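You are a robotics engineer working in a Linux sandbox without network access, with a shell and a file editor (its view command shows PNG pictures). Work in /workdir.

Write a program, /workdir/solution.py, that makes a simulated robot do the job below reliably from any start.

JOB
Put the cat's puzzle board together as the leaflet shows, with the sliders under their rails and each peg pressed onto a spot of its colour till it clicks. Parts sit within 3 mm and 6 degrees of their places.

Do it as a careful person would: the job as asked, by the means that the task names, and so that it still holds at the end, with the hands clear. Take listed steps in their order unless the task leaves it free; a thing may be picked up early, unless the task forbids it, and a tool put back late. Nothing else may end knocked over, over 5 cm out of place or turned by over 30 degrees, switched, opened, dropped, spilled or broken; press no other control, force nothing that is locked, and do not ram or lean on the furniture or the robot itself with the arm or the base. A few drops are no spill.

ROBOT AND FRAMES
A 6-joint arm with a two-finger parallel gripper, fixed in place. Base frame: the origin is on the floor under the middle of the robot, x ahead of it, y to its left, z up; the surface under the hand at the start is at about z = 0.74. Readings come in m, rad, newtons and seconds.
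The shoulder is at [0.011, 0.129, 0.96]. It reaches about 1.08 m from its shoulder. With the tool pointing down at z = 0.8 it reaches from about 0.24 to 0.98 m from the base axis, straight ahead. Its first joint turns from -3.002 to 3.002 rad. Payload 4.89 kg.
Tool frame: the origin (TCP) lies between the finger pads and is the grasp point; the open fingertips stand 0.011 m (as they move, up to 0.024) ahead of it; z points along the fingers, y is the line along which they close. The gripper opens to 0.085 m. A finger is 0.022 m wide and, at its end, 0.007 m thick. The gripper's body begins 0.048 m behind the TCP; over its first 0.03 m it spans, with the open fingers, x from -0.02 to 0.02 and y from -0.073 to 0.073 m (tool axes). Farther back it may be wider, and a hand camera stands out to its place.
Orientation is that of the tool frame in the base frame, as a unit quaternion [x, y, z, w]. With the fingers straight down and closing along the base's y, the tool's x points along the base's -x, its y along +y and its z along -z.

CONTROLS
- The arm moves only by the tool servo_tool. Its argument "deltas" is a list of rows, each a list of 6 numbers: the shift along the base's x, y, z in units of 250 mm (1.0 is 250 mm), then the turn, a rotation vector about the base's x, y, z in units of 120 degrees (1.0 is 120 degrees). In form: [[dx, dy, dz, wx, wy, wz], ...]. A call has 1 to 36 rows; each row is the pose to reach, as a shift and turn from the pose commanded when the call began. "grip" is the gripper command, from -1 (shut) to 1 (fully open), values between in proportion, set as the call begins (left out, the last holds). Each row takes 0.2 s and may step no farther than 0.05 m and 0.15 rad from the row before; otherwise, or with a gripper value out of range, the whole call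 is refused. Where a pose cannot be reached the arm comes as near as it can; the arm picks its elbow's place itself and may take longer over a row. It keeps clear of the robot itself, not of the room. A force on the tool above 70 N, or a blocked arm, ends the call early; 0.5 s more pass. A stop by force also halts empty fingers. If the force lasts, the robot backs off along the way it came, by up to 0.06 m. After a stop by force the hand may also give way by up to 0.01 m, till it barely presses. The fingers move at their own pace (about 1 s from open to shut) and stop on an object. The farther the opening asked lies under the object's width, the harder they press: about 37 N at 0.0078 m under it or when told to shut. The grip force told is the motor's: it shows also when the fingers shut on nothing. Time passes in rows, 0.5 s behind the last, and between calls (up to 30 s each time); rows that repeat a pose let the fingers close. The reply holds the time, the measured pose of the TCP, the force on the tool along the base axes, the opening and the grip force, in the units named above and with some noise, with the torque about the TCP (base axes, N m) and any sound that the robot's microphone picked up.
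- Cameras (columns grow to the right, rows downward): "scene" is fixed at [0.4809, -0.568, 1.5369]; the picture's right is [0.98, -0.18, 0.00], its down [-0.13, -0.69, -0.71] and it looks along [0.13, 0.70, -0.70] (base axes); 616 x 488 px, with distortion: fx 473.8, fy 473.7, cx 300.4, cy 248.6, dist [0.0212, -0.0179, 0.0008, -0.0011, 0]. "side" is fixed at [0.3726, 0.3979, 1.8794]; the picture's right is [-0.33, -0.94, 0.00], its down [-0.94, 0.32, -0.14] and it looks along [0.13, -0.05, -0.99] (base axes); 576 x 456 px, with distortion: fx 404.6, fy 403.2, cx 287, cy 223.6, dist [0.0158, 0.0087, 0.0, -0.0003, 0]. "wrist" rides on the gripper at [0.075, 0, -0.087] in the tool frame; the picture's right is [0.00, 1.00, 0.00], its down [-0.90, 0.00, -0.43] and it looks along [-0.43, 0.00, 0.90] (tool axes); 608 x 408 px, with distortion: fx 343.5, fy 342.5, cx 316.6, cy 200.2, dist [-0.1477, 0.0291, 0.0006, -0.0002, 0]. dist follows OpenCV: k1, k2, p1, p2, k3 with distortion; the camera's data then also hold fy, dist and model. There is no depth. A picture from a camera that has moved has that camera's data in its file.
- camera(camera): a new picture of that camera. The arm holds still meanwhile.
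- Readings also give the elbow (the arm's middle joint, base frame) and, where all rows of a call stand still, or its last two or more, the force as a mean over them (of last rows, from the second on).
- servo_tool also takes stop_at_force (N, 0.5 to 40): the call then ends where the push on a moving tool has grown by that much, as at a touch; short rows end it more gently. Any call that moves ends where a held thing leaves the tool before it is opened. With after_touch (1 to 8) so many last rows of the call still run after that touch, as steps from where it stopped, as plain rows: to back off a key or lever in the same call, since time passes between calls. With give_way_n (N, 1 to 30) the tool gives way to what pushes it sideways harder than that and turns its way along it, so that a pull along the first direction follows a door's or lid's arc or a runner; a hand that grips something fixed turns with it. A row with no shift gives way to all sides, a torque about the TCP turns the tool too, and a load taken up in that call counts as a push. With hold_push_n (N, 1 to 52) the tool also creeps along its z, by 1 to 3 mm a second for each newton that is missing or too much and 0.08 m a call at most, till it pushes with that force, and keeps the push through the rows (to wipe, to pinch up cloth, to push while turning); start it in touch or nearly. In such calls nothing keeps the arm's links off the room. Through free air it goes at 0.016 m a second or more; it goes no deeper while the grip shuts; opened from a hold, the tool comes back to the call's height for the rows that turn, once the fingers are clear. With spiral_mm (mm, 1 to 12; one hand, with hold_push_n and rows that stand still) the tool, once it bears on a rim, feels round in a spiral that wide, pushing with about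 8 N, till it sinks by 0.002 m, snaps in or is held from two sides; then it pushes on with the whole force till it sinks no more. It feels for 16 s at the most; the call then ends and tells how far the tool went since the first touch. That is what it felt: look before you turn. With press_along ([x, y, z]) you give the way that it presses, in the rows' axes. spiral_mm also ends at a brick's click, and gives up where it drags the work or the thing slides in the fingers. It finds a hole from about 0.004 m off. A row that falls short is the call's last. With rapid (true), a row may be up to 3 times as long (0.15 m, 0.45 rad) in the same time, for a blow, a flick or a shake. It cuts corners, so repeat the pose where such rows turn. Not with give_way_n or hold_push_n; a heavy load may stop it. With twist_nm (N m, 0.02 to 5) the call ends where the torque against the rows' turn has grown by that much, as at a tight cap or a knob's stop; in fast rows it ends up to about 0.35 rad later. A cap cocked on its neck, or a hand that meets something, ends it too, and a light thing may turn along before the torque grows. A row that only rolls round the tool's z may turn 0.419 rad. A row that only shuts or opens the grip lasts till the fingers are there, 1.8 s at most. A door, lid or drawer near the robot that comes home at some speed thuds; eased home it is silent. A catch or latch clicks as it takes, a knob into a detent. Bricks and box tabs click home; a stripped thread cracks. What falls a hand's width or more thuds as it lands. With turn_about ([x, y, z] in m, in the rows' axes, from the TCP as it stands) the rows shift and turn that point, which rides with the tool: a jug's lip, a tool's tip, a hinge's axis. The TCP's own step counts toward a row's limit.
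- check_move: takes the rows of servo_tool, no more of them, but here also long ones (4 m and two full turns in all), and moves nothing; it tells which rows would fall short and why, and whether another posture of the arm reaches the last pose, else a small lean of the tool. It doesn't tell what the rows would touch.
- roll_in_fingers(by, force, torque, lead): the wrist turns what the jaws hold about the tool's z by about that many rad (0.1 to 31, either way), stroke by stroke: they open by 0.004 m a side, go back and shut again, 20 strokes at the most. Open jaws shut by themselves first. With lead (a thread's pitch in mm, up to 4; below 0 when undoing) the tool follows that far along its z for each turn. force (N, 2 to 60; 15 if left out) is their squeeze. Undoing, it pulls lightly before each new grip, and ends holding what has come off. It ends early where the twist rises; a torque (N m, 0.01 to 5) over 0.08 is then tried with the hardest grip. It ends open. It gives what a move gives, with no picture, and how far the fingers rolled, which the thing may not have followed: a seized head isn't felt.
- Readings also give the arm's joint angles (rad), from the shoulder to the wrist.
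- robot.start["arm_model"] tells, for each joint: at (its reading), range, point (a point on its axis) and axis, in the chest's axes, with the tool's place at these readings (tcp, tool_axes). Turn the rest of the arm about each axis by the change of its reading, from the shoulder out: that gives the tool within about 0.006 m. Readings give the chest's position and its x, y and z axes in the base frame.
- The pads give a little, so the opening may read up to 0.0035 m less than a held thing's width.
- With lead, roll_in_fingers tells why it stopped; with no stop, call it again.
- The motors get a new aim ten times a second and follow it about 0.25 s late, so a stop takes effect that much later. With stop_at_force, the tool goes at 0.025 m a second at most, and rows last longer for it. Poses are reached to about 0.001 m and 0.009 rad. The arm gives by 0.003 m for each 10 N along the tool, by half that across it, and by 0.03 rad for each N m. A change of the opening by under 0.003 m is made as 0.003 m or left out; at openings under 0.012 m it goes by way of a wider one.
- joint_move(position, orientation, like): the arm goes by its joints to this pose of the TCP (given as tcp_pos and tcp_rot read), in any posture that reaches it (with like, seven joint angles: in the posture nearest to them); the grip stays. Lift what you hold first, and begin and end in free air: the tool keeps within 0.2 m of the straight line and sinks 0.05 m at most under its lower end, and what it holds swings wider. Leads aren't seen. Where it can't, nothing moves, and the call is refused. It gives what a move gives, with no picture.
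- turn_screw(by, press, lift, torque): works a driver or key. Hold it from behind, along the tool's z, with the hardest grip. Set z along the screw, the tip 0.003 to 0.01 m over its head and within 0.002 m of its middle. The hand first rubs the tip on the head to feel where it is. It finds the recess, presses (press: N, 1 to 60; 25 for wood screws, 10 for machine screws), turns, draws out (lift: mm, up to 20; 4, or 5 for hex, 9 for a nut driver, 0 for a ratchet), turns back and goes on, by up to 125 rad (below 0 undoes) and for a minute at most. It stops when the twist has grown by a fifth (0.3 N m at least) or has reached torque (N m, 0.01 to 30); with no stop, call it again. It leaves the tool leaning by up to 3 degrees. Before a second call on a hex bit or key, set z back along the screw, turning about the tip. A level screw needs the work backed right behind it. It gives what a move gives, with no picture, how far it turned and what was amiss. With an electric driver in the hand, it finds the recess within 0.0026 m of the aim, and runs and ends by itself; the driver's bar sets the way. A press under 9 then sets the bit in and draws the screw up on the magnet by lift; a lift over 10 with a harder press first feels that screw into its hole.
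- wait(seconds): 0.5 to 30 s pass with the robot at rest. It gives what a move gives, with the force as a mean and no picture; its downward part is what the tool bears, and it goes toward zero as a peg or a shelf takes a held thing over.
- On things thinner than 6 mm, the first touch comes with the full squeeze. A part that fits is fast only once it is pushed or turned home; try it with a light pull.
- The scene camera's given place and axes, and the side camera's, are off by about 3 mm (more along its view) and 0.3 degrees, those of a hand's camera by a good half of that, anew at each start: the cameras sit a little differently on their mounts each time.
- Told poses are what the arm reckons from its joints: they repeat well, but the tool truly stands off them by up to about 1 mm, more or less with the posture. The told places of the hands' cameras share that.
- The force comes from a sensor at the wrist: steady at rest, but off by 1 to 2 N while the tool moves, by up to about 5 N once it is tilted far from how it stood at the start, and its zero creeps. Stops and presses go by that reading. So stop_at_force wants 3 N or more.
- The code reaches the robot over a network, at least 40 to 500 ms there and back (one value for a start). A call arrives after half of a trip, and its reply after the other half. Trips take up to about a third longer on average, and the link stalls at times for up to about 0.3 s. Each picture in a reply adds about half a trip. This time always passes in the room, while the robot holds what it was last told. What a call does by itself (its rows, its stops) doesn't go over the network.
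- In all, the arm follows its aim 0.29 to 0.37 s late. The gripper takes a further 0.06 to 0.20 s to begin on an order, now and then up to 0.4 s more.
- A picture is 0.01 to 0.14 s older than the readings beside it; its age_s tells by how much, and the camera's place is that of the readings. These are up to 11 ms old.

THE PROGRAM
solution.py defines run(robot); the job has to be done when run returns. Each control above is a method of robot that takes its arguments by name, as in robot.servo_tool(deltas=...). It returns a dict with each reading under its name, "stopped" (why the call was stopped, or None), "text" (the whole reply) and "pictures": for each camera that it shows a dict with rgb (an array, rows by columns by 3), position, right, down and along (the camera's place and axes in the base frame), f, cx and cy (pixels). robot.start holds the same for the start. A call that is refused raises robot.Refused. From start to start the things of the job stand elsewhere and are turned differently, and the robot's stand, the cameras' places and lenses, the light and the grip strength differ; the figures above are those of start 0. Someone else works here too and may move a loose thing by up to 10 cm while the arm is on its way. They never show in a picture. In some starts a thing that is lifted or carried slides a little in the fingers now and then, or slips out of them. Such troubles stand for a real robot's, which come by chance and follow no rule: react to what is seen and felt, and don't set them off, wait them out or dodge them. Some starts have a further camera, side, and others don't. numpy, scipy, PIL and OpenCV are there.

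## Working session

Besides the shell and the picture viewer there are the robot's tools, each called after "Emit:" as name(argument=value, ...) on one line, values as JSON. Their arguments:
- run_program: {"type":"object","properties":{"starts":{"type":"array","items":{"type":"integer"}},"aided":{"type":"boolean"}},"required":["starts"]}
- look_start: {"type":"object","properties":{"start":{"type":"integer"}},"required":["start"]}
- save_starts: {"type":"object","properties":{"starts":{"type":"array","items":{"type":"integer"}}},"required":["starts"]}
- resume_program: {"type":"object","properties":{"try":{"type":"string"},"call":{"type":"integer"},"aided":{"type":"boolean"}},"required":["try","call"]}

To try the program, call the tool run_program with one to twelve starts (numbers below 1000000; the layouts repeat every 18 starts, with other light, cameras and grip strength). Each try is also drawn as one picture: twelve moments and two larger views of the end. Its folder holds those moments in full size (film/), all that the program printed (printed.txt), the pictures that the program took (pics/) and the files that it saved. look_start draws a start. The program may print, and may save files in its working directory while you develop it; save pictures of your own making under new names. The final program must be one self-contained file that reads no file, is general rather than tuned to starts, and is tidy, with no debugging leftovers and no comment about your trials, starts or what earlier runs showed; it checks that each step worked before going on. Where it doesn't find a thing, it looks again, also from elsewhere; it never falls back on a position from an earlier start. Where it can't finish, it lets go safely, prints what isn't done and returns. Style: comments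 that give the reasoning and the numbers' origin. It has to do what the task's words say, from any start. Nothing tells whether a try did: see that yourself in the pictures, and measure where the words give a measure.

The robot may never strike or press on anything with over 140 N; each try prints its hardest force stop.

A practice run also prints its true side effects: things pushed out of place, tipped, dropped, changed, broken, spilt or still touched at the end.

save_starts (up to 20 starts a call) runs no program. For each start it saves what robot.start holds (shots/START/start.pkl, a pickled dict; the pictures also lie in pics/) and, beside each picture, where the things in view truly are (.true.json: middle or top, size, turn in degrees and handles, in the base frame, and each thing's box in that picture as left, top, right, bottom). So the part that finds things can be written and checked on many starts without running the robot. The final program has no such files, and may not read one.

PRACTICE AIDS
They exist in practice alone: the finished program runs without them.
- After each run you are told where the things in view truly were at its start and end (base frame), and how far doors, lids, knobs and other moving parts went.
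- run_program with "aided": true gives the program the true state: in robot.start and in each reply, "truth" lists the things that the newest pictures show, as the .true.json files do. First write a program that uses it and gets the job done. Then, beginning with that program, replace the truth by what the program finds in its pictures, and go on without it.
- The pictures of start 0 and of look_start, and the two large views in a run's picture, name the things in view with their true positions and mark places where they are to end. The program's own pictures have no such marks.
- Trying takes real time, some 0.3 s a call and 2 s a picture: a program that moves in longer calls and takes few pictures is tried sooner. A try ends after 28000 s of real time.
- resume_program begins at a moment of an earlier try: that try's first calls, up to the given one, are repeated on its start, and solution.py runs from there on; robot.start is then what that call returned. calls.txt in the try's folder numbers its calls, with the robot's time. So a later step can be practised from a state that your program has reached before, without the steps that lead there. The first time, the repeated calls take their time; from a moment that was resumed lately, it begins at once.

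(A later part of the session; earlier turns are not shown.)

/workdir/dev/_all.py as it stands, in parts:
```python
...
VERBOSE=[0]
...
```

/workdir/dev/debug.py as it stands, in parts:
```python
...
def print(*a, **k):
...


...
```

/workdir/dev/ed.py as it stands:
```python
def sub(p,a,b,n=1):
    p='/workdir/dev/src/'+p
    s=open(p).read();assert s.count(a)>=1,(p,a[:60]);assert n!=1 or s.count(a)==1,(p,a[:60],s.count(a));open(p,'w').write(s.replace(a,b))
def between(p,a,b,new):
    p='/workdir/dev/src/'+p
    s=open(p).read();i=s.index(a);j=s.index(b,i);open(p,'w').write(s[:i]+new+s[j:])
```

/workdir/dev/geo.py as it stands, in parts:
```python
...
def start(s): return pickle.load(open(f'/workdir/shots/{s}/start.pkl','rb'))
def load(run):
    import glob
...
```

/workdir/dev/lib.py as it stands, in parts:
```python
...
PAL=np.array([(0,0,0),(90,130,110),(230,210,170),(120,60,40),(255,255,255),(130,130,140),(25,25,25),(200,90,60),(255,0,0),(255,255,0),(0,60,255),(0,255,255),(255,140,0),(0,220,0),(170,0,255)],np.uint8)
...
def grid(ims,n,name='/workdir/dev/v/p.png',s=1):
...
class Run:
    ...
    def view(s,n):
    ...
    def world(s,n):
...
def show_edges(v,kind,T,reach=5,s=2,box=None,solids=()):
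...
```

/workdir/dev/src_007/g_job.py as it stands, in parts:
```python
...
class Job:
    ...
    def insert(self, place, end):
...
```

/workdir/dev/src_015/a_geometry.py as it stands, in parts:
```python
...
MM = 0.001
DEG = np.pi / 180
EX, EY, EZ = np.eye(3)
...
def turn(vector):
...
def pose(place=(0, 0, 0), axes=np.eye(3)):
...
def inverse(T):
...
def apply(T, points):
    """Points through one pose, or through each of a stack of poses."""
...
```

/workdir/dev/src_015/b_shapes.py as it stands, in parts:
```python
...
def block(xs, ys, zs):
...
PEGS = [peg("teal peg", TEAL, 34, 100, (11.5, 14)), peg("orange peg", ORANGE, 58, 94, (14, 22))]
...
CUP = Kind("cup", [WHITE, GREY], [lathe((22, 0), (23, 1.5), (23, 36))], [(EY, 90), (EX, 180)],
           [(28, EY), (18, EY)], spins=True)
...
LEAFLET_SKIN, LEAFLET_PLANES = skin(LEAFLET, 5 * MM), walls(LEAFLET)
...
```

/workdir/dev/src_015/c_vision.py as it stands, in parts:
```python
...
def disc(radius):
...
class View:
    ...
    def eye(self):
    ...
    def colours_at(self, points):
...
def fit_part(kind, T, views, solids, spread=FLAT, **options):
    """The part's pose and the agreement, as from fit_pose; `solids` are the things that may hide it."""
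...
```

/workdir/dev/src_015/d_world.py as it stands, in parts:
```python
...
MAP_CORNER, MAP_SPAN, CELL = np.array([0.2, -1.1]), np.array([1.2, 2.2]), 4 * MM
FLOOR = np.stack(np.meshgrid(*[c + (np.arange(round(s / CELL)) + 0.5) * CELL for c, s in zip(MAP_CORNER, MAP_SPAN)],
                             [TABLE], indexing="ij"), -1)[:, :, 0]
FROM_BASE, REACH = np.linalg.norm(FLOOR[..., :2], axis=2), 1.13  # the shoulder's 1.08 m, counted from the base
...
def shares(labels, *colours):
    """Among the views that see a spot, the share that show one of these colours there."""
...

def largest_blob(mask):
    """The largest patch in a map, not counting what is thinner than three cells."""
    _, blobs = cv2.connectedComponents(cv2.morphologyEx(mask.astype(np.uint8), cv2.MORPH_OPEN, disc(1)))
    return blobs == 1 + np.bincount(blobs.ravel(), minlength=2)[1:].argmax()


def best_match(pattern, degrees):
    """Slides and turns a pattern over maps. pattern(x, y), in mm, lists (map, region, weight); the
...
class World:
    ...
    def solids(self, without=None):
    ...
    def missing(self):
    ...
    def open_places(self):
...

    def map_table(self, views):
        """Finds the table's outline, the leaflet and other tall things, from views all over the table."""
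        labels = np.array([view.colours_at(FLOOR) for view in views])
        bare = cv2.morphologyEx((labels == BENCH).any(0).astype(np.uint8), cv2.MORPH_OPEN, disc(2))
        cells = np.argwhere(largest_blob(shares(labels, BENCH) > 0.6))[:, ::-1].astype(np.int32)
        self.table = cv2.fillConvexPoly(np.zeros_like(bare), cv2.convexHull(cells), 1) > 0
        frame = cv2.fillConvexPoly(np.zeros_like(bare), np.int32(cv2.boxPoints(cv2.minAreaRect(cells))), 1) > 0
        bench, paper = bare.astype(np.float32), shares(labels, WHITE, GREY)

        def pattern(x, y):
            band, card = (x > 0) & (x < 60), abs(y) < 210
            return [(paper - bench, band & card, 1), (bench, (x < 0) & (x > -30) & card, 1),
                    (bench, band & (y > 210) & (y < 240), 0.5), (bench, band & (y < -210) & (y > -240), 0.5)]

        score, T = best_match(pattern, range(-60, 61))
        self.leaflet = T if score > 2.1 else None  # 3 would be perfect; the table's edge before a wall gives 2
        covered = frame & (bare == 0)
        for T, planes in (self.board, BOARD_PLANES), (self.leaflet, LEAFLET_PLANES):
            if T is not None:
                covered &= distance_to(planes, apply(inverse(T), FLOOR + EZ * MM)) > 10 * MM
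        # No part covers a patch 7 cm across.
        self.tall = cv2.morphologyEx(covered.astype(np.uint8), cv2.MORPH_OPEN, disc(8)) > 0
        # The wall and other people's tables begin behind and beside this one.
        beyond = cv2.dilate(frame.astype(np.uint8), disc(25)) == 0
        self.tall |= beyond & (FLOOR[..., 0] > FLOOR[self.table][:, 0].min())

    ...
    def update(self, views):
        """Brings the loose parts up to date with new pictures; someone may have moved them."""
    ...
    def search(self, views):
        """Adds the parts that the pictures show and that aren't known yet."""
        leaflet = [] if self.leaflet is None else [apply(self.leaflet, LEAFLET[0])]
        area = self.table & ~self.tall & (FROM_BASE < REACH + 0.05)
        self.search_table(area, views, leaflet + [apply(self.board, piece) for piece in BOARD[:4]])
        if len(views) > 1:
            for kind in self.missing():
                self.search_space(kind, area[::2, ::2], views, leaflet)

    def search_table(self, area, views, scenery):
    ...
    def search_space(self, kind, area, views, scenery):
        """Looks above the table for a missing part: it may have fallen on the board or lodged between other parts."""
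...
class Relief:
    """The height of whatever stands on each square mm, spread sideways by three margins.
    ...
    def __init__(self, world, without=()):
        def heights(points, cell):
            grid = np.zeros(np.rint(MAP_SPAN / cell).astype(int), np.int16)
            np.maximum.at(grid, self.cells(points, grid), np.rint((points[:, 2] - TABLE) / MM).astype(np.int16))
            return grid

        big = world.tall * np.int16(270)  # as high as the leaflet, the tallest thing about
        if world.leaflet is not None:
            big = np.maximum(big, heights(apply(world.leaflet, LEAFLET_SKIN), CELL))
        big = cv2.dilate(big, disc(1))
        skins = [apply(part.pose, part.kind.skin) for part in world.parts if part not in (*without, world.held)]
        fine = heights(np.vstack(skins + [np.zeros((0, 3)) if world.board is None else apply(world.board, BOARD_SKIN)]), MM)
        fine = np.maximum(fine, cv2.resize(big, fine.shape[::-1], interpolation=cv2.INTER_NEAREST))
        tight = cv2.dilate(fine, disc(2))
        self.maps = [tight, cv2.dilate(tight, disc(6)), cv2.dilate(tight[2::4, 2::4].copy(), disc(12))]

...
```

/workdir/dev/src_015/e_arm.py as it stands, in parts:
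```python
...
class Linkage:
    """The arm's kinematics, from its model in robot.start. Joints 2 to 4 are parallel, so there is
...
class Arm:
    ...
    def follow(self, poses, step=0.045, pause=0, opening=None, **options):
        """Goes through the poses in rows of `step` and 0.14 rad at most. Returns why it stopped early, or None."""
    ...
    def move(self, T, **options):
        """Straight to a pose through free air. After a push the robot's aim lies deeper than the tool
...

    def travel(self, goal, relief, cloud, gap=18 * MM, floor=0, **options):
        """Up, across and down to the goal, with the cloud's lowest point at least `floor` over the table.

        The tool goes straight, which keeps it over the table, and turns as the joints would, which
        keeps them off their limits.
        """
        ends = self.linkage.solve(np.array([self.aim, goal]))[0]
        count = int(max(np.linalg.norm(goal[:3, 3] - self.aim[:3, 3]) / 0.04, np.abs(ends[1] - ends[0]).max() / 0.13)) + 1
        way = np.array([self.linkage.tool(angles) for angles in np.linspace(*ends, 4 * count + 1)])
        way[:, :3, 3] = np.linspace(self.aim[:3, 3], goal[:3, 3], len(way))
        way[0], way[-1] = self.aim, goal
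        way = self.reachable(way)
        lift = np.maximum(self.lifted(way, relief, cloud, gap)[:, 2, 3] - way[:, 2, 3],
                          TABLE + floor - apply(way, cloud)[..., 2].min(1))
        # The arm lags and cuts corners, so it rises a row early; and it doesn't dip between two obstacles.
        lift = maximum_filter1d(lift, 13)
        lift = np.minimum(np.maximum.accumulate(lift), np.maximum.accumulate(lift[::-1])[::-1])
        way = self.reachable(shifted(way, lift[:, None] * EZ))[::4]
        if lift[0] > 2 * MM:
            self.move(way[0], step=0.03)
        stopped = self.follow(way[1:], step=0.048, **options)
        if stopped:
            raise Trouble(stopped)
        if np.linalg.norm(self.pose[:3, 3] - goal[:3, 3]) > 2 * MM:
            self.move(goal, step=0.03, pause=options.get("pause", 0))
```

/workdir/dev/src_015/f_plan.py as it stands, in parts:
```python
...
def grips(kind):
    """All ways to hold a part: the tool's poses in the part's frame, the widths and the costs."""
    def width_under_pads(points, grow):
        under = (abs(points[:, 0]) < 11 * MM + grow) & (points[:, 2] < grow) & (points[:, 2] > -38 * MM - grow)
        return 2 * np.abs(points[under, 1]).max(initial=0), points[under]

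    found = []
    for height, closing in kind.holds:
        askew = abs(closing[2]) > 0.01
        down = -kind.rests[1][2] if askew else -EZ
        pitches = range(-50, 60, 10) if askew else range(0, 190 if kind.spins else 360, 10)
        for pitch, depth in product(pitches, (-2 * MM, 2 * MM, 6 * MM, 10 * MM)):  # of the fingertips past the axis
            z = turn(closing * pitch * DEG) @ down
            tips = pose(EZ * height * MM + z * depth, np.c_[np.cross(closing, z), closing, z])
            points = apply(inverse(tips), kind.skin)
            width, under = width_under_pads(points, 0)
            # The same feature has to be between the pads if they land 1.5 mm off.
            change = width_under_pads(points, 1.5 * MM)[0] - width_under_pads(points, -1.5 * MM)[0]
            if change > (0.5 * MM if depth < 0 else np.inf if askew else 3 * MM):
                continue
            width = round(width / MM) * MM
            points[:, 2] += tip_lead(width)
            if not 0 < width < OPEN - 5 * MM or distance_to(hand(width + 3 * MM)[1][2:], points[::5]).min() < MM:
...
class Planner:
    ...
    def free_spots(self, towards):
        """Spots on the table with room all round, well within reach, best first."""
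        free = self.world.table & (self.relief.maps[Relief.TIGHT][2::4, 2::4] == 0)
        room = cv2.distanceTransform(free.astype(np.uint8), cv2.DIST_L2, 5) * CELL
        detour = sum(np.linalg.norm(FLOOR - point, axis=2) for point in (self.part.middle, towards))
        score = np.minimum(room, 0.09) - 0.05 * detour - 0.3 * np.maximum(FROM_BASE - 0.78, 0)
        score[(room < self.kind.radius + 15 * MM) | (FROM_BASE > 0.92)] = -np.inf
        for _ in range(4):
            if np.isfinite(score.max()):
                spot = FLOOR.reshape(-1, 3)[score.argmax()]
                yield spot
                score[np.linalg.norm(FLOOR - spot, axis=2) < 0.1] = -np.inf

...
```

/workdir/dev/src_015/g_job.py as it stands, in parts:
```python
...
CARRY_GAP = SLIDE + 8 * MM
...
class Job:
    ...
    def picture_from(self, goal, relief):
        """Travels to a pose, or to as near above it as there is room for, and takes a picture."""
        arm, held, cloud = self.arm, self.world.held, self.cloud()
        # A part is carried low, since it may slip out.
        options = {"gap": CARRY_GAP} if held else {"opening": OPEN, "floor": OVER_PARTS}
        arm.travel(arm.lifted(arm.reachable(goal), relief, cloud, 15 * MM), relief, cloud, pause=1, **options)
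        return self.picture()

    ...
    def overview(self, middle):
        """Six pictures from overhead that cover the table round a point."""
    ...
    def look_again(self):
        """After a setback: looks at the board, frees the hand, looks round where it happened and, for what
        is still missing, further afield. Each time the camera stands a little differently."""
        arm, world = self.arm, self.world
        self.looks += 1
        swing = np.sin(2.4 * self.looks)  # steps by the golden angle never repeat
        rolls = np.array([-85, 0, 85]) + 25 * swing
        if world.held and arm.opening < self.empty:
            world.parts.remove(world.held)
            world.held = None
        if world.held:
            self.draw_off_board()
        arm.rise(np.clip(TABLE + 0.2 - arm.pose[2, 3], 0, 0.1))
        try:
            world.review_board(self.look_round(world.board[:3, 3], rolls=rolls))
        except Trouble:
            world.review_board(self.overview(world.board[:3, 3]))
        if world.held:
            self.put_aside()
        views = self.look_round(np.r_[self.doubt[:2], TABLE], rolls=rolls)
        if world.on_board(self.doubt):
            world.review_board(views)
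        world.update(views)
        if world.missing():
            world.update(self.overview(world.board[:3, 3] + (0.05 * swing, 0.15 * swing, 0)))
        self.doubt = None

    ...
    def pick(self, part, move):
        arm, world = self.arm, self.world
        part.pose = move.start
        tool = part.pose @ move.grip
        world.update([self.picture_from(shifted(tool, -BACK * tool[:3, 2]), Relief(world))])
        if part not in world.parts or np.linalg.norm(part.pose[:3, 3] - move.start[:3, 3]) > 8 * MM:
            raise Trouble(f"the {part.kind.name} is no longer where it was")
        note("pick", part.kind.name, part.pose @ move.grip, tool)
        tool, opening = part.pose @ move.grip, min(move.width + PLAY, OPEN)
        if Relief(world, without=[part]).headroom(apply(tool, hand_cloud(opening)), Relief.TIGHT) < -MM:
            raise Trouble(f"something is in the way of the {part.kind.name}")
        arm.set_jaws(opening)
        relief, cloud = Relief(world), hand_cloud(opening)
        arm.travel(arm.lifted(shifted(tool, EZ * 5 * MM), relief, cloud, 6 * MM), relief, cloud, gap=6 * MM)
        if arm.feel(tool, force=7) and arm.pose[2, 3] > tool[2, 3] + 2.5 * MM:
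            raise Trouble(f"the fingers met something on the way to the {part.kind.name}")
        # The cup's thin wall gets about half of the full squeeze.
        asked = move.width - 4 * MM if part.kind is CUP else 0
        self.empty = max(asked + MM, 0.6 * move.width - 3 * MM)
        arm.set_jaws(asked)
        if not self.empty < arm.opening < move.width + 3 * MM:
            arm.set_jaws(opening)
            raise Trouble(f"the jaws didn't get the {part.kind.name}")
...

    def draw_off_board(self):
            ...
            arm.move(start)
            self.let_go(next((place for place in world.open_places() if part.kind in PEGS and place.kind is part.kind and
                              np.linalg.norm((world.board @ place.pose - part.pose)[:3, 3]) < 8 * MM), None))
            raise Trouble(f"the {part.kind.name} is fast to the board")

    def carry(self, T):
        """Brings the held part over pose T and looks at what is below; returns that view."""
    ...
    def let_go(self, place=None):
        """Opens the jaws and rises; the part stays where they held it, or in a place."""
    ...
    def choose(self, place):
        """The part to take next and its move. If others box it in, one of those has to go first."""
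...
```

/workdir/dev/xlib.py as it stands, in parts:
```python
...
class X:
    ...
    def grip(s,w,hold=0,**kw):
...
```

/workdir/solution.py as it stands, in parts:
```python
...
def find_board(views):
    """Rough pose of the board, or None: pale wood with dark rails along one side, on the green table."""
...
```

```bash
cd /workdir/dev; cat > e20.py <<'E'
import sys
sys.path.insert(0,'/workdir/dev')
from ed import *
sub('f_plan.py','''        askew = abs(closing[2]) > 0.01
''','''        askew, on_ends = abs(closing[2]) > 0.01, abs(closing[2]) > 0.9
''')
sub('f_plan.py','''        for pitch, depth in product(pitches, (-2 * MM, 2 * MM, 6 * MM, 10 * MM)):  # of the fingertips past the axis
            z = turn(closing * pitch * DEG) @ down
            tips = pose(EZ * height * MM + z * depth, np.c_[np.cross(closing, z), closing, z])
''','''        # How far (mm) the fingertips are past the axis and to its side. A peg's dome has to be well inside
        # the pad, and a leaning pad only gets low enough for that with one corner.
        bites = [(8, 0), (6, 0), (6, -5), (6, 5)] if on_ends else [(-2, 0), (2, 0), (6, 0), (10, 0)]
        for pitch, (depth, aside) in product(pitches, np.array(bites) * MM):
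            z = turn(closing * pitch * DEG) @ down
            x = np.cross(closing, z)
            tips = pose(EZ * height * MM + z * depth + x * aside, np.c_[x, closing, z])
''')
sub('f_plan.py','''        """Spots on the table with room all round, well within reach, best first."""
        free = self.world.table & (self.relief.maps[Relief.TIGHT][2::4, 2::4] == 0)
        room = cv2.distanceTransform(free.astype(np.uint8), cv2.DIST_L2, 5) * CELL
        detour = sum(np.linalg.norm(FLOOR - point, axis=2) for point in (self.part.middle, towards))
        score = np.minimum(room, 0.09) - 0.05 * detour - 0.3 * np.maximum(FROM_BASE - 0.78, 0)
''','''        """Spots with room all round, well within reach and away from the table's edge (a peg that falls
        over rolls in an arc some 15 cm across), best first."""
        free = self.world.table & (self.relief.maps[Relief.TIGHT][2::4, 2::4] == 0)
        room, inland = (distance_transform_edt(mask) * CELL for mask in (free, self.world.table))
        detour = sum(np.linalg.norm(FLOOR - point, axis=2) for point in (self.part.middle, towards))
        score = np.minimum(room, 0.09) - 0.05 * detour - 0.3 * np.maximum(FROM_BASE - 0.78, 0)
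        score += 0.2 * np.minimum(inland, 0.18)
''')
sub('e_arm.py','def travel(self, goal, relief, cloud, gap=18 * MM, floor=0, **options):','def travel(self, goal, relief, cloud, gap=18 * MM, floor=0, step=0.048, **options):')
sub('e_arm.py','stopped = self.follow(way[1:], step=0.048, **options)','stopped = self.follow(way[1:], step=step, **options)')
sub('g_job.py','''        # A part is carried low, since it may slip out.
        options = {"gap": CARRY_GAP} if held else''','''        # A part is carried low and at 0.1 m/s, so that it doesn't get far if it slips out.
        options = {"gap": CARRY_GAP, "step": 0.021} if held else''')
sub('g_job.py','''        # The cup's thin wall gets about half of the full squeeze.
        asked = move.width - 4 * MM if part.kind is CUP else 0
''','''        # About half of the full squeeze spares the cup's thin wall, and keeps a peg held by its ends from shooting out.
        on_ends = part.kind in PEGS and abs(move.grip[2, 1]) > 0.9
        asked = move.width - 4 * MM if part.kind is CUP else part.kind.height - 4 * MM if on_ends else 0
''')
sub('g_job.py','''            world.update(self.overview(world.board[:3, 3] + (0.05 * swing, 0.15 * swing, 0)))
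''','''            views = self.overview(world.board[:3, 3] + (0.05 * swing, 0.15 * swing, 0))
            world.find_leaflet(views)
            world.update(views)
''')
sub('g_job.py','''            self.let_go(next((place for place in world.open_places() if part.kind in PEGS and place.kind is part.kind and
                              np.linalg.norm((world.board @ place.pose - part.pose)[:3, 3]) < 8 * MM), None))
''','''            self.let_go(next((place for place in world.open_places() if part.kind in PEGS and place.kind is part.kind and
                              np.linalg.norm((world.board @ place.pose - part.pose)[:3, 3]) < 8 * MM), None))
            if not part.place:  # it may have slid in the jaws, so only new pictures can tell where it is
                world.parts.remove(part)
''')
between('d_world.py','    def map_table(self, views):','        covered = frame & (bare == 0)','''    def find_leaflet(self, views):
        """Finds the leaflet's white foot, with bare table before and beside it. It is loose, too."""
        labels = np.array([view.colours_at(FLOOR) for view in views])
        bench, paper = bare_table(labels).astype(np.float32), shares(labels, WHITE, GREY)

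        def pattern(x, y):
            band, card = (x > 0) & (x < 60), abs(y) < 210
            return [(paper - bench, band & card, 1), (bench, (x < 0) & (x > -30) & card, 1),
                    (bench, band & (y > 210) & (y < 240), 0.5), (bench, band & (y < -210) & (y > -240), 0.5)]

        score, T = best_match(pattern, range(-60, 61))
        if score > 2.1:  # 3 would be perfect; the table's edge before a wall gives 2
            self.leaflet = T

    def map_table(self, views):
        """Finds the table's outline, the leaflet and other tall things, from views all over the table."""
        self.find_leaflet(views)
        labels = np.array([view.colours_at(FLOOR) for view in views])
        bare = bare_table(labels)
        cells = np.argwhere(largest_blob(shares(labels, BENCH) > 0.6))[:, ::-1].astype(np.int32)
        self.table = cv2.fillConvexPoly(np.zeros_like(bare), cv2.convexHull(cells), 1) > 0
        frame = cv2.fillConvexPoly(np.zeros_like(bare), np.int32(cv2.boxPoints(cv2.minAreaRect(cells))), 1) > 0
''')
sub('d_world.py','''def largest_blob(mask):''','''def bare_table(labels):
    """Where any view shows the table's green, less specks."""
    return cv2.morphologyEx((labels == BENCH).any(0).astype(np.uint8), cv2.MORPH_OPEN, disc(2))


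def largest_blob(mask):''')
sub('d_world.py','''            for kind in self.missing():
                self.search_space(kind, area[::2, ::2], views, leaflet)
''','''            # A part that has rolled against the leaflet shows in front of the card's lowest few cm.
            upper = [piece + self.leaflet[:3, 0] * 25 * MM for piece in leaflet]
            for kind in self.missing():
                self.search_space(kind, area[::2, ::2], views, upper)
''')
E
python e20.py && ./build.sh && cat > t12.py <<'E'
from lib import *
R=Run('015_start27');VERBOSE[0]=1
ns=[n for n in sorted(R.log) if 417<n<437];print(ns)
w=R.world(ns[-1]);vs=[R.view(n) for n in ns]
yaw=lambda T:np.degrees(np.arctan2(T[1,0],T[0,0]))
print(w.leaflet[:3,3],yaw(w.leaflet));w.search(vs[:3]);print('--',w.missing())
w=R.world(ns[-1]);w.find_leaflet(vs[3:]);print(w.leaflet[:3,3],yaw(w.leaflet));w.search(vs[3:]);print([k.name for k in w.missing()])
L=Linkage(pickle.load(open('/workdir/shots/9/start.pkl','rb')))
class J: pass
for ww,lab in ((R.world(287),'287'),(R.world(386),'386'),(w,'end')):
    j=J();j.world=ww;j.arm=J();j.arm.linkage=L;j.arm.pose=np.eye(4)
    part=min(ww.parts,key=lambda p:np.linalg.norm(p.middle-[.99,.008,.75])+(p.kind is not PEGS[1]))
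    ww.parts=[p for p in ww.parts if p.place or p is part or p.kind is not PEGS[1]]
    t=time.time()
    try:
        p,m=Job.choose(j,ww.open_places()[0]);T=m.start@m.grip
        print(lab,p.kind.name,p.middle,m.cost,m.width,'tilt',np.degrees(np.arccos(-T[2,2])),T[:3,3],time.time()-t)
    except Trouble as e: print(lab,e)
E
python t12.py
```

```text
1884 ../solution.py
[418, 420, 422, 425, 427, 429, 431, 433, 435]
[1.026 0.126 0.74 ] -4.0
  # new cup at [580.778  40.984 763.   ] tilt 90 0.35 1.0 0.0
  # new stop pin at [1009.569 -335.104  749.   ] tilt 90 0.35 0.73 0.0
  # new orange peg at [1022.91   15.28  751.81] tilt 94 0.98 0.92 1.0
-- []
[1.038 0.126 0.74 ] -2.0
  # new orange peg at [1023.318   14.985  751.81 ] tilt 94 0.91 0.95 1.0
[]
287 orange peg [0.966 0.008 0.75 ] 6.691106497203732 0.059000000000000004 tilt 31.88408842666334 [0.963 0.008 0.764] 2.3551840782165527
386 no orange peg can be got at
end no orange peg can be got at
```

```bash
cd /workdir/dev; cat > e21.py <<'E'
import sys
sys.path.insert(0,'/workdir/dev')
from ed import *
sub('d_world.py','''        big = world.tall * np.int16(270)  # as high as the leaflet, the tallest thing about
        if world.leaflet is not None:
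            big = np.maximum(big, heights(apply(world.leaflet, LEAFLET_SKIN), CELL))
        big = cv2.dilate(big, disc(1))
''','''        big = cv2.dilate(world.tall * np.int16(270), disc(1))  # as high as the leaflet, the tallest thing about
        if world.leaflet is not None:
            card = heights(apply(world.leaflet, LEAFLET_SKIN), CELL)
            big = np.maximum(big, cv2.morphologyEx(card, cv2.MORPH_CLOSE, disc(2)))
''')
E
python e21.py && ./build.sh && python t12.py | tail -3; python - <<'E'
import sys;sys.path.insert(0,'/workdir/dev')
from lib import *
R=Run('015_start27');w=R.world(287);r=Relief(w)
xs=np.arange(1.0,1.23,0.005)
for y in (0.0,0.1): print([int(r.maps[0][r.cells(np.array([x,y,0]),r.maps[0])]) for x in xs])
E
```

```text
1884 ../solution.py
287 orange peg [0.966 0.008 0.75 ] 6.691106497203732 0.059000000000000004 tilt 31.88408842666334 [0.963 0.008 0.764] 2.411714553833008
386 no orange peg can be got at
end orange peg [1.025 0.044 0.75 ] 8.298600890361232 0.059000000000000004 tilt 10.276924535976033 [1.018 0.044 0.762] 1.1075475215911865
[0, 0, 0, 3, 12, 17, 22, 32, 41, 51, 58, 73, 78, 83, 93, 99, 113, 118, 128, 138, 148, 153, 161, 174, 179, 189, 196, 209, 214, 224, 229, 244, 249, 255, 257, 257, 257, 231, 193, 108, 68, 28, 0, 270, 270, 270]
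[0, 0, 0, 0, 0, 3, 12, 17, 32, 38, 46, 56, 66, 73, 81, 91, 101, 108, 116, 128, 138, 143, 148, 164, 169, 177, 184, 199, 204, 212, 219, 229, 239, 247, 254, 257, 257, 257, 257, 179, 134, 99, 59, 270, 270, 270]
```

```bash
cd /workdir/dev; cat > e22.py <<'E'
import sys
sys.path.insert(0,'/workdir/dev')
from ed import *
sub('d_world.py','''            card = heights(apply(world.leaflet, LEAFLET_SKIN), CELL)
''','''            # The fit and the coarse cells each bring the card a few mm forward, which would box in a part at its foot.
            card = heights(apply(world.leaflet, LEAFLET_SKIN + EX * 6 * MM), CELL)
''')
E
python e22.py && ./build.sh && python t12.py | tail -3
```

```text
1885 ../solution.py
287 orange peg [0.966 0.008 0.75 ] 6.691106497203732 0.059000000000000004 tilt 31.88408842666334 [0.963 0.008 0.764] 2.6113481521606445
386 orange peg [1.01  0.019 0.75 ] 6.783739275174266 0.059000000000000004 tilt 7.163641379778241 [1.008 0.019 0.763] 1.2401483058929443
end orange peg [1.025 0.044 0.75 ] 6.6107094695098905 0.059000000000000004 tilt 20.276924535922383 [1.025 0.044 0.764] 1.2182247638702393
```

Emit:
resume_program(try="015_start27", call=386, aided=true)

```text
start 27: the program crashed; ended at 671 s after 0 calls; force stops 0; side effects: none; picture: runs/018_start27/film.png
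truly, at the start (base frame, m): puzzle board middle [0.838, 0.084, 0.758], turned -89.0 degrees; red slider middle [1.044, -0.3, 0.753], turned 95.0 degrees; yellow slider middle [0.764, -0.404, 0.753], turned 171.0 degrees; blue slider middle [0.975, -0.371, 0.753], turned -18.0 degrees; stop pin middle [0.637, 0.163, 0.761], turned -179.0 degrees; notched upright middle [0.766, 0.322, 0.782], turned 30.0 degrees; notched upright middle [0.974, 0.092, 0.782], turned 178.0 degrees; notched upright middle [0.972, 0.281, 0.782], turned -54.0 degrees; green treat drum middle [0.668, 0.384, 0.759], turned 107.0 degrees; purple treat drum middle [0.694, 0.544, 0.759], turned -35.0 degrees; treat cup middle [0.949, 0.346, 0.758], turned 79.0 degrees; cup cover middle [0.835, -0.238, 0.755], turned -121.0 degrees; treat cup middle [0.669, 0.221, 0.758], turned 151.0 degrees; cup cover middle [0.655, 0.087, 0.755], turned -116.0 degrees; tall orange peg middle [0.746, -0.319, 0.75], turned 76.0 degrees; short teal peg middle [0.779, -0.156, 0.75], turned 50.0 degrees
truly, at the end (base frame, m): puzzle board middle [0.837, 0.083, 0.758], turned -89.0 degrees; red slider middle [0.771, 0.185, 0.777], turned 91.0 degrees; yellow slider middle [0.772, 0.134, 0.777], turned -89.0 degrees; blue slider middle [0.772, 0.084, 0.777], turned 90.0 degrees; stop pin middle [0.773, 0.034, 0.768], turned 166.0 degrees; notched upright middle [0.766, 0.322, 0.782], turned 30.0 degrees; notched upright middle [0.974, 0.092, 0.782], turned 178.0 degrees; notched upright middle [0.972, 0.281, 0.782], turned -54.0 degrees; green treat drum middle [0.668, 0.384, 0.759], turned 107.0 degrees; purple treat drum middle [0.694, 0.544, 0.759], turned -35.0 degrees; treat cup middle [0.949, 0.346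, 0.758], turned 79.0 degrees; cup cover middle [0.835, -0.238, 0.755], turned -121.0 degrees; treat cup middle [0.669, 0.221, 0.758], turned 151.0 degrees; cup cover middle [0.655, 0.087, 0.755], turned -116.0 degrees; tall orange peg middle [0.838, 0.144, 0.793], turned -104.0 degrees; short teal peg middle [0.838, 0.181, 0.781], turned -178.0 degrees
Traceback (most recent call last):
  File "solution.py", line 1793, in run
    stage()
    ~~~~~^^
  File "solution.py", line 1752, in work
    self.survey()
    ~~~~~~~~~~~^^
  File "solution.py", line 1440, in survey
    guess = find_board(fixed)
  File "solution.py", line 693, in find_board
    score, T = best_match(pattern, range(0, 360, 3))
               ~~~~~~~~~~^^^^^^^^^^^^^^^^^^^^^^^^^^^
  File "solution.py", line 675, in best_match
    score = sum(cv2.filter2D(values, -1, region * np.float32(weight / region.sum()), borderType=cv2.BORDER_CONSTANT)
  File "solution.py", line 675, in <genexpr>
    score = sum(cv2.filter2D(values, -1, region * np.float32(weight / region.sum()), borderType=cv2.BORDER_CONSTANT)
                ~~~~~~~~~~~~^^^^^^^^^^^^^^^^^^^^^^^^^^^^^^^^^^^^^^^^^^^^^^^^^^^^^^^^^^^^^^^^^^^^^^^^^^^^^^^^^^^^^^^^
cv2.error: OpenCV(4.12.0) :-1: error: (-5:Bad argument) in function 'filter2D'
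> Overload resolution failed:
>  - src is not a numpy array, neither a scalar
>  - Expected Ptr<cv::UMat> for argument 'src'
```

```bash
cd /workdir/dev; cat > e23.py <<'E'
import sys
sys.path.insert(0,'/workdir/dev')
from ed import *
sub('g_job.py','guess = find_board(fixed)\n','guess = find_board(fixed) if fixed else None\n')
E
grep -q "if fixed else" src/g_job.py || python e23.py; ./build.sh; grep -n "if fixed else" ../solution.py
```

```text
1885 ../solution.py
1440:        guess = find_board(fixed) if fixed else None
```

Emit:
resume_program(try="015_start27", call=386, aided=true)

```text
start 27: the program ran to its end; ended at 1360 s after 372 calls; force stops 0; side effects: none; picture: runs/019_start27/film.png
truly, at the start (base frame, m): puzzle board middle [0.838, 0.084, 0.758], turned -89.0 degrees; red slider middle [1.044, -0.3, 0.753], turned 95.0 degrees; yellow slider middle [0.764, -0.404, 0.753], turned 171.0 degrees; blue slider middle [0.975, -0.371, 0.753], turned -18.0 degrees; stop pin middle [0.637, 0.163, 0.761], turned -179.0 degrees; notched upright middle [0.766, 0.322, 0.782], turned 30.0 degrees; notched upright middle [0.974, 0.092, 0.782], turned 178.0 degrees; notched upright middle [0.972, 0.281, 0.782], turned -54.0 degrees; green treat drum middle [0.668, 0.384, 0.759], turned 107.0 degrees; purple treat drum middle [0.694, 0.544, 0.759], turned -35.0 degrees; treat cup middle [0.949, 0.346, 0.758], turned 79.0 degrees; cup cover middle [0.835, -0.238, 0.755], turned -121.0 degrees; treat cup middle [0.669, 0.221, 0.758], turned 151.0 degrees; cup cover middle [0.655, 0.087, 0.755], turned -116.0 degrees; tall orange peg middle [0.746, -0.319, 0.75], turned 76.0 degrees; short teal peg middle [0.779, -0.156,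 0.75], turned 50.0 degrees
truly, at the end (base frame, m): puzzle board middle [0.833, 0.083, 0.758], turned -89.0 degrees; red slider middle [0.768, 0.183, 0.777], turned 91.0 degrees; yellow slider middle [0.769, 0.132, 0.777], turned -89.0 degrees; blue slider middle [0.769, 0.081, 0.777], turned 89.0 degrees; stop pin middle [0.77, 0.033, 0.768], turned 167.0 degrees; notched upright middle [0.766, 0.322, 0.782], turned 30.0 degrees; notched upright middle [0.974, 0.092, 0.782], turned 178.0 degrees; notched upright middle [0.972, 0.281, 0.782], turned -54.0 degrees; green treat drum middle [0.668, 0.384, 0.759], turned 107.0 degrees; purple treat drum middle [0.694, 0.544, 0.759], turned -35.0 degrees; treat cup middle [0.949, 0.346, 0.758], turned 79.0 degrees; cup cover middle [0.835, -0.238, 0.755], turned -121.0 degrees; treat cup middle [0.669, 0.221, 0.758], turned 151.0 degrees; cup cover middle [0.655, 0.087, 0.755], turned -116.0 degrees; tall orange peg middle [0.834, 0.144, 0.793], turned -103.0 degrees; short teal peg middle [0.833, 0.181, 0.781], turned -178.0 degrees
Stopped: too many setbacks
Not put in: orange peg, upright, upright, upright, purple drum, green drum, cup, cup, cover, cover
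```

```bash
cd /workdir/dev; grep -n "Setback\|^==" ../runs/019_start27/trace.txt | cut -c1-150 | head -40; python tr.py 019_start27 18 75 | cut -c1-170 | head -90
```

```text
68:== red slider t=737.9 call 32 cost 0.0 w 19 tilt 4>0 last True at [771. 184. 767.]
92:== yellow slider t=763.6 call 48 cost 0.0 w 19 tilt 0>0 last True at [768. 133. 764.]
118:== blue slider t=785.2 call 64 cost 0.0 w 19 tilt 0>0 last True at [770.  83. 764.]
144:== stop pin t=809.0 call 80 cost 3.7 w 18 tilt 50>40 last False at [538. 550. 749.]
151:Setback: the stop pin is no longer where it was
180:== teal peg t=844.4 call 97 cost 0.4 w 22 tilt 0>0 last True at [836. 181. 764.]
193:Setback: the teal peg is fast to the board
235:== teal peg t=887.9 call 121 cost 0.4 w 22 tilt 0>0 last True at [837. 107. 764.]
249:Setback: the teal peg is fast to the board
292:== teal peg t=928.8 call 145 cost 0.3 w 22 tilt 0>0 last True at [837.  33. 764.]
304:Setback: the teal peg is fast to the board
352:== orange peg t=967.8 call 168 cost 0.1 w 21 tilt 0>0 last True at [833. 218. 764.]
368:Setback: the orange peg is fast to the board
417:== orange peg t=1011.5 call 191 cost 0.1 w 21 tilt 0>0 last True at [834. 143. 764.]
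431:Setback: the orange peg is fast to the board
479:Setback: no orange peg can be got at
525:Setback: no orange peg can be got at
556:Setback: no orange peg can be got at
590:Setback: no orange peg can be got at
628:Setback: no orange peg can be got at
660:Setback: no orange peg can be got at
691:Setback: no orange peg can be got at
721:Setback: no orange peg can be got at
752:Setback: no orange peg can be got at
784:Setback: no orange peg can be got at
816:Setback: no orange peg can be got at
849:Setback: no orange peg can be got at
 18 t=708.7 rows 14 {grip: 1.0} p=[829. 19.5 942.4] F=[-1.0, 0.2, 1.3] o=85.2/0.1 
 19 picture
 # survey at [835.6 82.8 740. ] tilt 0 0.91 1.26 1.31 -2.38
 # new cover at [653.5 86.5 740. ] tilt 0 0.79 0.99 1.0
 # new cover at [ 834.4 -239.1 740. ] tilt 0 0.89 0.97 1.0
 # new upright at [972.4 91.1 740. ] tilt 0 0.88 0.98 1.0
 # new upright at [764.8 321.4 740. ] tilt 0 0.97 0.94 1.0
 # new upright at [970.8 280.5 740. ] tilt 0 0.9 0.97 1.0
 # new cup at [947.4 345.6 740. ] tilt 0 0.94 0.9 1.0
 # new cup at [668. 220.5 740. ] tilt 0 0.94 0.93 1.0
 # new green drum at [666. 382.6 740. ] tilt 0 0.7 0.98 1.0
 # new purple drum at [692.8 542.3 740. ] tilt 0 0.91 0.97 1.0
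 # new stop pin at [538.4 550.4 749. ] tilt 90 0.82 0.9 1.0
 # new red slider at [771.5 183.6 766.5] tilt 4 0.9 0.67 1.0
 # new yellow slider at [768.6 133.3 764. ] tilt 0 0.77 0.66 1.0
 # new blue slider at [771.7 83. 764. ] tilt 0 0.79 0.7 1.0
 # new teal peg at [837.3 106.9 764. ] tilt 0 0.97 0.82 1.0
 # new orange peg at [1010.3 -9.9 751.8] tilt 94 0.93 0.96 1.0
 20 t=720.0 rows 1 p=[828.9 19.6 942.4] F=[-0.8, 0.1, 1.4] o=85.2/0.1 
 21 t=721.5 rows 4 {grip: 1.0} p=[847.6 21.5 941.5] F=[0.0, 0.3, -0.5] o=85.2/0.0 
 22 picture
 23 t=725.2 rows 13 {grip: 1.0} p=[775.3 64.8 941.6] F=[0.3, -0.5, -0.3] o=85.2/0.0 
 24 picture
 25 t=729.0 rows 14 {grip: 1.0} p=[812.1 140.7 942. ] F=[0.4, -0.4, 0.1] o=85.2/0.1 
 26 picture
 # board d=[0. 0.1 0. ] r=[0. 0. 0.] 0.93 940.0
 27 t=730.5 rows 2 {grip: 1.0} p=[812. 140.7 942. ] F=[0.6, -0.3, 0.1] o=85.2/0.2 
 28 picture
 29 t=734.3 rows 14 {grip: 1.0} p=[776. 64.4 941.9] F=[0.1, 0.5, 0.2] o=85.2/0.2 
 30 picture
 31 t=737.9 rows 13 {grip: 1.0} p=[848.8 21.2 941.8] F=[-0.1, 0.7, 0.0] o=85.2/0.0 
 32 picture
 # board d=[0. 0. 0.] r=[ 0. 0. -0.] 0.96 916.0
== red slider t=737.9 call 32 cost 0.0 w 19 tilt 4>0 last True at [771. 184. 767.]
 33 t=744.1 rows 15 {grip: 1.0} p=[770.1 191.7 873.7] F=[0.0, -0.3, 1.1] o=85.2/0.1 
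 34 picture
 # pick red slider d=[-3.3 -0.5 0. ] r=[-0. -0. -0.7]
 35 t=746.3 rows 1 {grip: -0.32} p=[770.2 191.5 873.7] F=[0.2, -0.1, 1.1] o=29.2/0.1 
 36 t=747.5 rows 2 p=[767.1 185.9 823.1] F=[0.5, 0.4, 0.4] o=29.2/0.1 
 37 t=749.0 rows 4 {saf: 7} p=[767.1 185.9 803.9] F=[0.4, 0.1, 1.4] o=29.2/0.1 
 38 t=750.7 rows 1 {grip: -1.0} p=[767.5 185.9 804.6] F=[0.2, 0.3, 3.5] o=18.0/42.0 
 # touch [ 2. -2.7 2.5]
 39 t=751.6 rows 1 p=[769.2 183.8 804.8] F=[-4.2, 0.9, 2.8] o=18.0/41.4 
 40 t=752.5 rows 1 {saf: 6} p=[769.3 184. 804.9] F=[-5.0, -2.3, 2.5] o=18.0/41.4 
 # slid d=[-1. -1.1 -0.5] r=[-0. -0. 0.]
 41 t=754.1 rows 1 {grip: -0.29} p=[769.2 184. 804.9] F=[-0.7, 0.4, 1.0] o=30.4/0.1 
 42 t=755.3 rows 2 p=[770.5 185.3 830.5] F=[-0.2, 0.2, -0.9] o=30.4/0.2 
 43 t=756.5 rows 2 p=[770.3 185.3 863.5] F=[-0.3, 0.3, 0.3] o=30.4/0.0 
 44 t=758.5 rows 6 {grip: 1.0} p=[766.5 180.2 873.8] F=[0.4, 0.5, 0.4] o=85.2/0.0 
 45 t=759.7 rows 2 p=[766.4 180.1 861.2] F=[-0.4, 0.4, 1.2] o=85.2/0.0 
 46 picture
 47 t=763.6 rows 15 {grip: 1.0} p=[765.7 190.5 861.4] F=[0.2, 0.0, 0.4] o=85.2/0.2 
 48 picture
 # board d=[-0.1 -0.1 0. ] r=[0. 0. 0.] 0.97 231.0
 # judge red slider d=[1.4 0.1 0. ] r=[0. 0. 0.] 0.91 1.37
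== yellow slider t=763.6 call 48 cost 0.0 w 19 tilt 0>0 last True at [768. 133. 764.]
 49 t=766.7 rows 5 {grip: 1.0} p=[768.5 132.8 871.7] F=[0.0, 0.6, 0.2] o=85.2/0.1 
 50 picture
 # pick yellow slider d=[1.6 0.1 0. ] r=[0. 0. 0.9]
 51 t=769.0 rows 1 {grip: -0.32} p=[768.5 132.9 871.7] F=[0.0, 0.7, 0.2] o=28.7/0.0 
 52 t=770.1 rows 2 p=[770.2 132.7 819.8] F=[0.2, -0.1, 1.2] o=28.7/0.0 
 53 t=771.7 rows 4 {saf: 7} p=[769.7 133.1 801.4] F=[0.0, 0.0, 0.5] o=28.7/0.0 
 54 t=773.0 rows 1 {grip: -1.0} p=[769.7 133.1 801.7] F=[0.4, 0.0, 0.9] o=18.0/41.7 
 # touch [ 1.5 -1. 0. ]
 55 t=774.0 rows 1 p=[770.9 133. 802.2] F=[-0.1, -0.6, 0.5] o=18.0/42.2 
 56 t=774.9 rows 1 {saf: 6} p=[771. 134.6 802.6] F=[-0.5, -0.2, 0.2] o=18.0/41.6 
 # slid d=[ 0.4 -0.1 0.2] r=[ 0. 0. -0.]
 57 t=776.2 rows 1 {grip: -0.29} p=[771. 134.6 802.6] F=[0.0, -0.4, 0.2] o=30.4/0.0 
 58 t=777.4 rows 2 p=[770.9 134.7 827.2] F=[-0.3, -0.1, -0.2] o=30.4/0.1 
 59 t=778.5 rows 2 p=[770.9 134.5 864. ] F=[0.2, 0.4, 0.7] o=30.4/0.0 
 60 t=780.1 rows 4 {grip: 1.0} p=[766.3 139.2 880.5] F=[0.2, 0.5, -0.1] o=85.2/0.1 
 61 t=781.2 rows 2 p=[765.3 140.1 861.5] F=[-0.5, -0.2, 0.6] o=85.2/0.1 
 62 picture
 63 t=785.2 rows 15 {grip: 1.0} p=[766.5 129.4 861.5] F=[0.2, 0.8, 1.1] o=85.2/0.0 
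 64 picture
 # board d=[0. 0.1 0. ] r=[ 0. 0. -0.] 0.92 393.0
 # judge yellow slider d=[2.1 0. 0. ] r=[0. 0. 0.] 0.8 2.09
== blue slider t=785.2 call 64 cost 0.0 w 19 tilt 0>0 last True at [770. 83. 764.]
 65 t=789.7 rows 12 {grip: 1.0} p=[770.6 83. 872. ] F=[-0.5, 0.2, 0.1] o=85.2/0.1 
 66 picture
 # pick blue slider d=[-0.7 -1.9 0. ] r=[0. 0. 4.1]
 67 t=792.0 rows 1 {grip: -0.32} p=[770.6 83.1 872. ] F=[-0.4, 0.5, -0.2] o=29.2/0.0 
 68 t=793.2 rows 2 p=[769.6 81.8 819.6] F=[-0.2, 0.5, 0.5] o=29.2/0.1 
 69 t=794.7 rows 4 {saf: 7} p=[770.2 81.4 800.8] F=[0.0, 0.4, 0.9] o=29.2/0.1 
 70 t=796.2 rows 1 {grip: -1.0} p=[770.2 81.5 800.8] F=[-0.1, 0.5, 1.0] o=17.7/41.7 
 # touch [ 2.6 -1.8 0. ]
 71 t=797.2 rows 1 p=[771. 82.1 801.1] F=[-2.5, 1.3, 0.9] o=17.7/42.1 
 72 t=798.1 rows 1 {saf: 6} p=[771. 82.8 801.3] F=[-3.1, -3.0, 1.3] o=17.7/41.9 
 # slid d=[-0.9 -1.3 -0.2] r=[ 0. 0. -0.]
 73 t=799.9 rows 1 {grip: -0.3} p=[771. 83. 801.3] F=[0.3, 0.3, 0.4] o=29.6/0.1 
```

```bash
cd /workdir/dev; cat > t18.py <<'E'
from lib import *
yaw=lambda T:np.degrees(np.arctan2(T[1,0],T[0,0]))
face=np.vstack([block((0,),(-210,210),(1.5,)),block((149,),(-210,210),(258,))])
CARD=namedtuple('C','pieces own middle spins')([face],np.isin(np.arange(PURPLE+1),[WHITE,GREY]),np.zeros(3),False)
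ims=[]
for name in ['015_start27','019_start27','010_start9','013_start9','015_start22','015_start23','015_start24','015_start26','015_start28','015_start32','015_start34','015_start35','015_start36','015_start38','015_start43']:
    try: R=Run(name)
    except Exception as e: print(name,e);continue
    ns=sorted(R.log);w=R.world(ns[9]);vs=[R.view(n) for n in ns[:9]];R.cam.mount=R.log[ns[9]]['mount']
    if w.leaflet is None: print(name,None);continue
    T,a=fit_part(CARD,w.leaflet,vs,w.solids())
    d=apply(inverse(w.leaflet),T[:3,3])*1000
    print(name,w.leaflet[:2,3],round(yaw(w.leaflet)),'->',T[:2,3]*1000,round(yaw(T),1),'d',d[:2].round(1),round(a,2))
    if name in('015_start27','015_start34'): ims+=[show_edges(v,CARD,T,s=1,solids=w.solids()) for v in vs[3:6]]
grid(ims,3,s=0.75)
E
python t18.py
```

```text
015_start27 [1.026 0.126] -4 -> [1030.61   127.993] -4.1 d [4.5 2.3] 0.8
019_start27 (139, 138)
010_start9 [1.03  0.126] -4 -> [1032.868  128.003] -4.2 d [2.7 2.2] 0.8
013_start9 [Errno 2] No such file or directory: '/workdir/runs/013_start9/log.pkl'
015_start22 [ 0.898 -0.218] 1 -> [ 895.605 -217.825] 0.5 d [-2.4  0.2] 0.83
015_start23 [1.058 0.158] -5 -> [1055.927  162.348] -4.7 d [-2.4  4.2] 0.78
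015_start24 [0.966 0.062] 3 -> [967.339  62.487] 2.2 d [1.4 0.4] 0.79
015_start26 [1.022 0.066] -5 -> [1026.098   67.056] -6.1 d [4.  1.4] 0.81
015_start28 [ 0.99  -0.018] -6 -> [989.221 -20.254] -6.1 d [-0.5 -2.3] 0.83
015_start32 None
015_start34 [ 0.982 -0.002] -8 -> [980.414   1.069] -8.3 d [-2.   2.8] 0.82
015_start35 [ 0.894 -0.178] 0 -> [ 896.199 -173.878] -1.5 d [2.2 4.1] 0.81
015_start36 [0.91  0.362] 5 -> [913.383 362.573] 4.7 d [3.4 0.3] 0.81
015_start38 [ 1.074 -0.022] -5 -> [1076.094  -20.421] -5.0 d [1.9 1.8] 0.7
015_start43 [ 1.054 -0.018] -8 -> [1058.015  -16.041] -8.1 d [3.7 2.5] 0.8
```

View /workdir/dev/v/p.png

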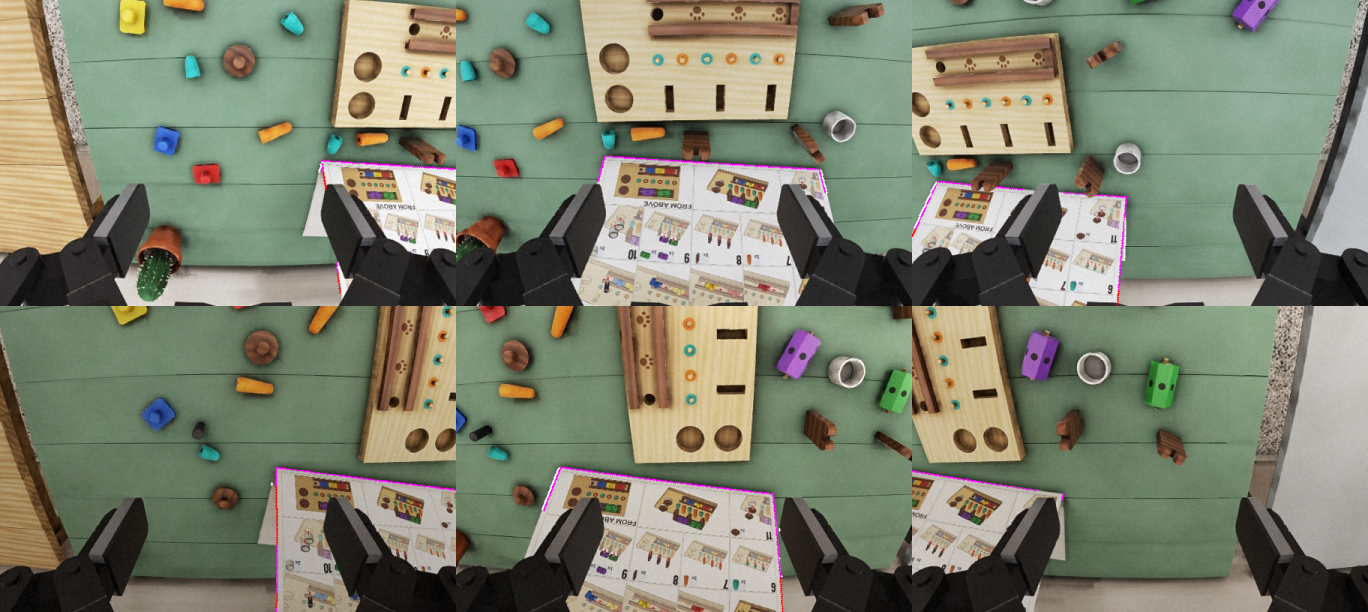

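```bash
cd /workdir/dev; cat > t19.py <<'E'
from lib import *
import _all
for d in sorted(glob.glob('/workdir/runs/0[01][0589]_start*/log.pkl')):
    log=pickle.load(open(d,'rb'))
    if len(log)>9 and log[9].get('leaflet',0) is None: print(d)
R=Run('015_start32');ns=sorted(R.log);w=R.world(ns[9]);vs=[R.view(n) for n in ns[:6]]
bm=_all.best_match
def spy(*a):
    r=bm(*a);print(r[0],r[1][:3,3]);return r
_all.best_match=spy
w.find_leaflet(vs)
grid([v.raw for v in vs[3:]]+[PAL[v.labels] for v in vs[3:]],3,s=0.6)
E
python t19.py
```

```text
/workdir/runs/008_start0/log.pkl
/workdir/runs/009_start0/log.pkl
/workdir/runs/015_start32/log.pkl
2.0922108 [1.026 0.078 0.74 ]
```

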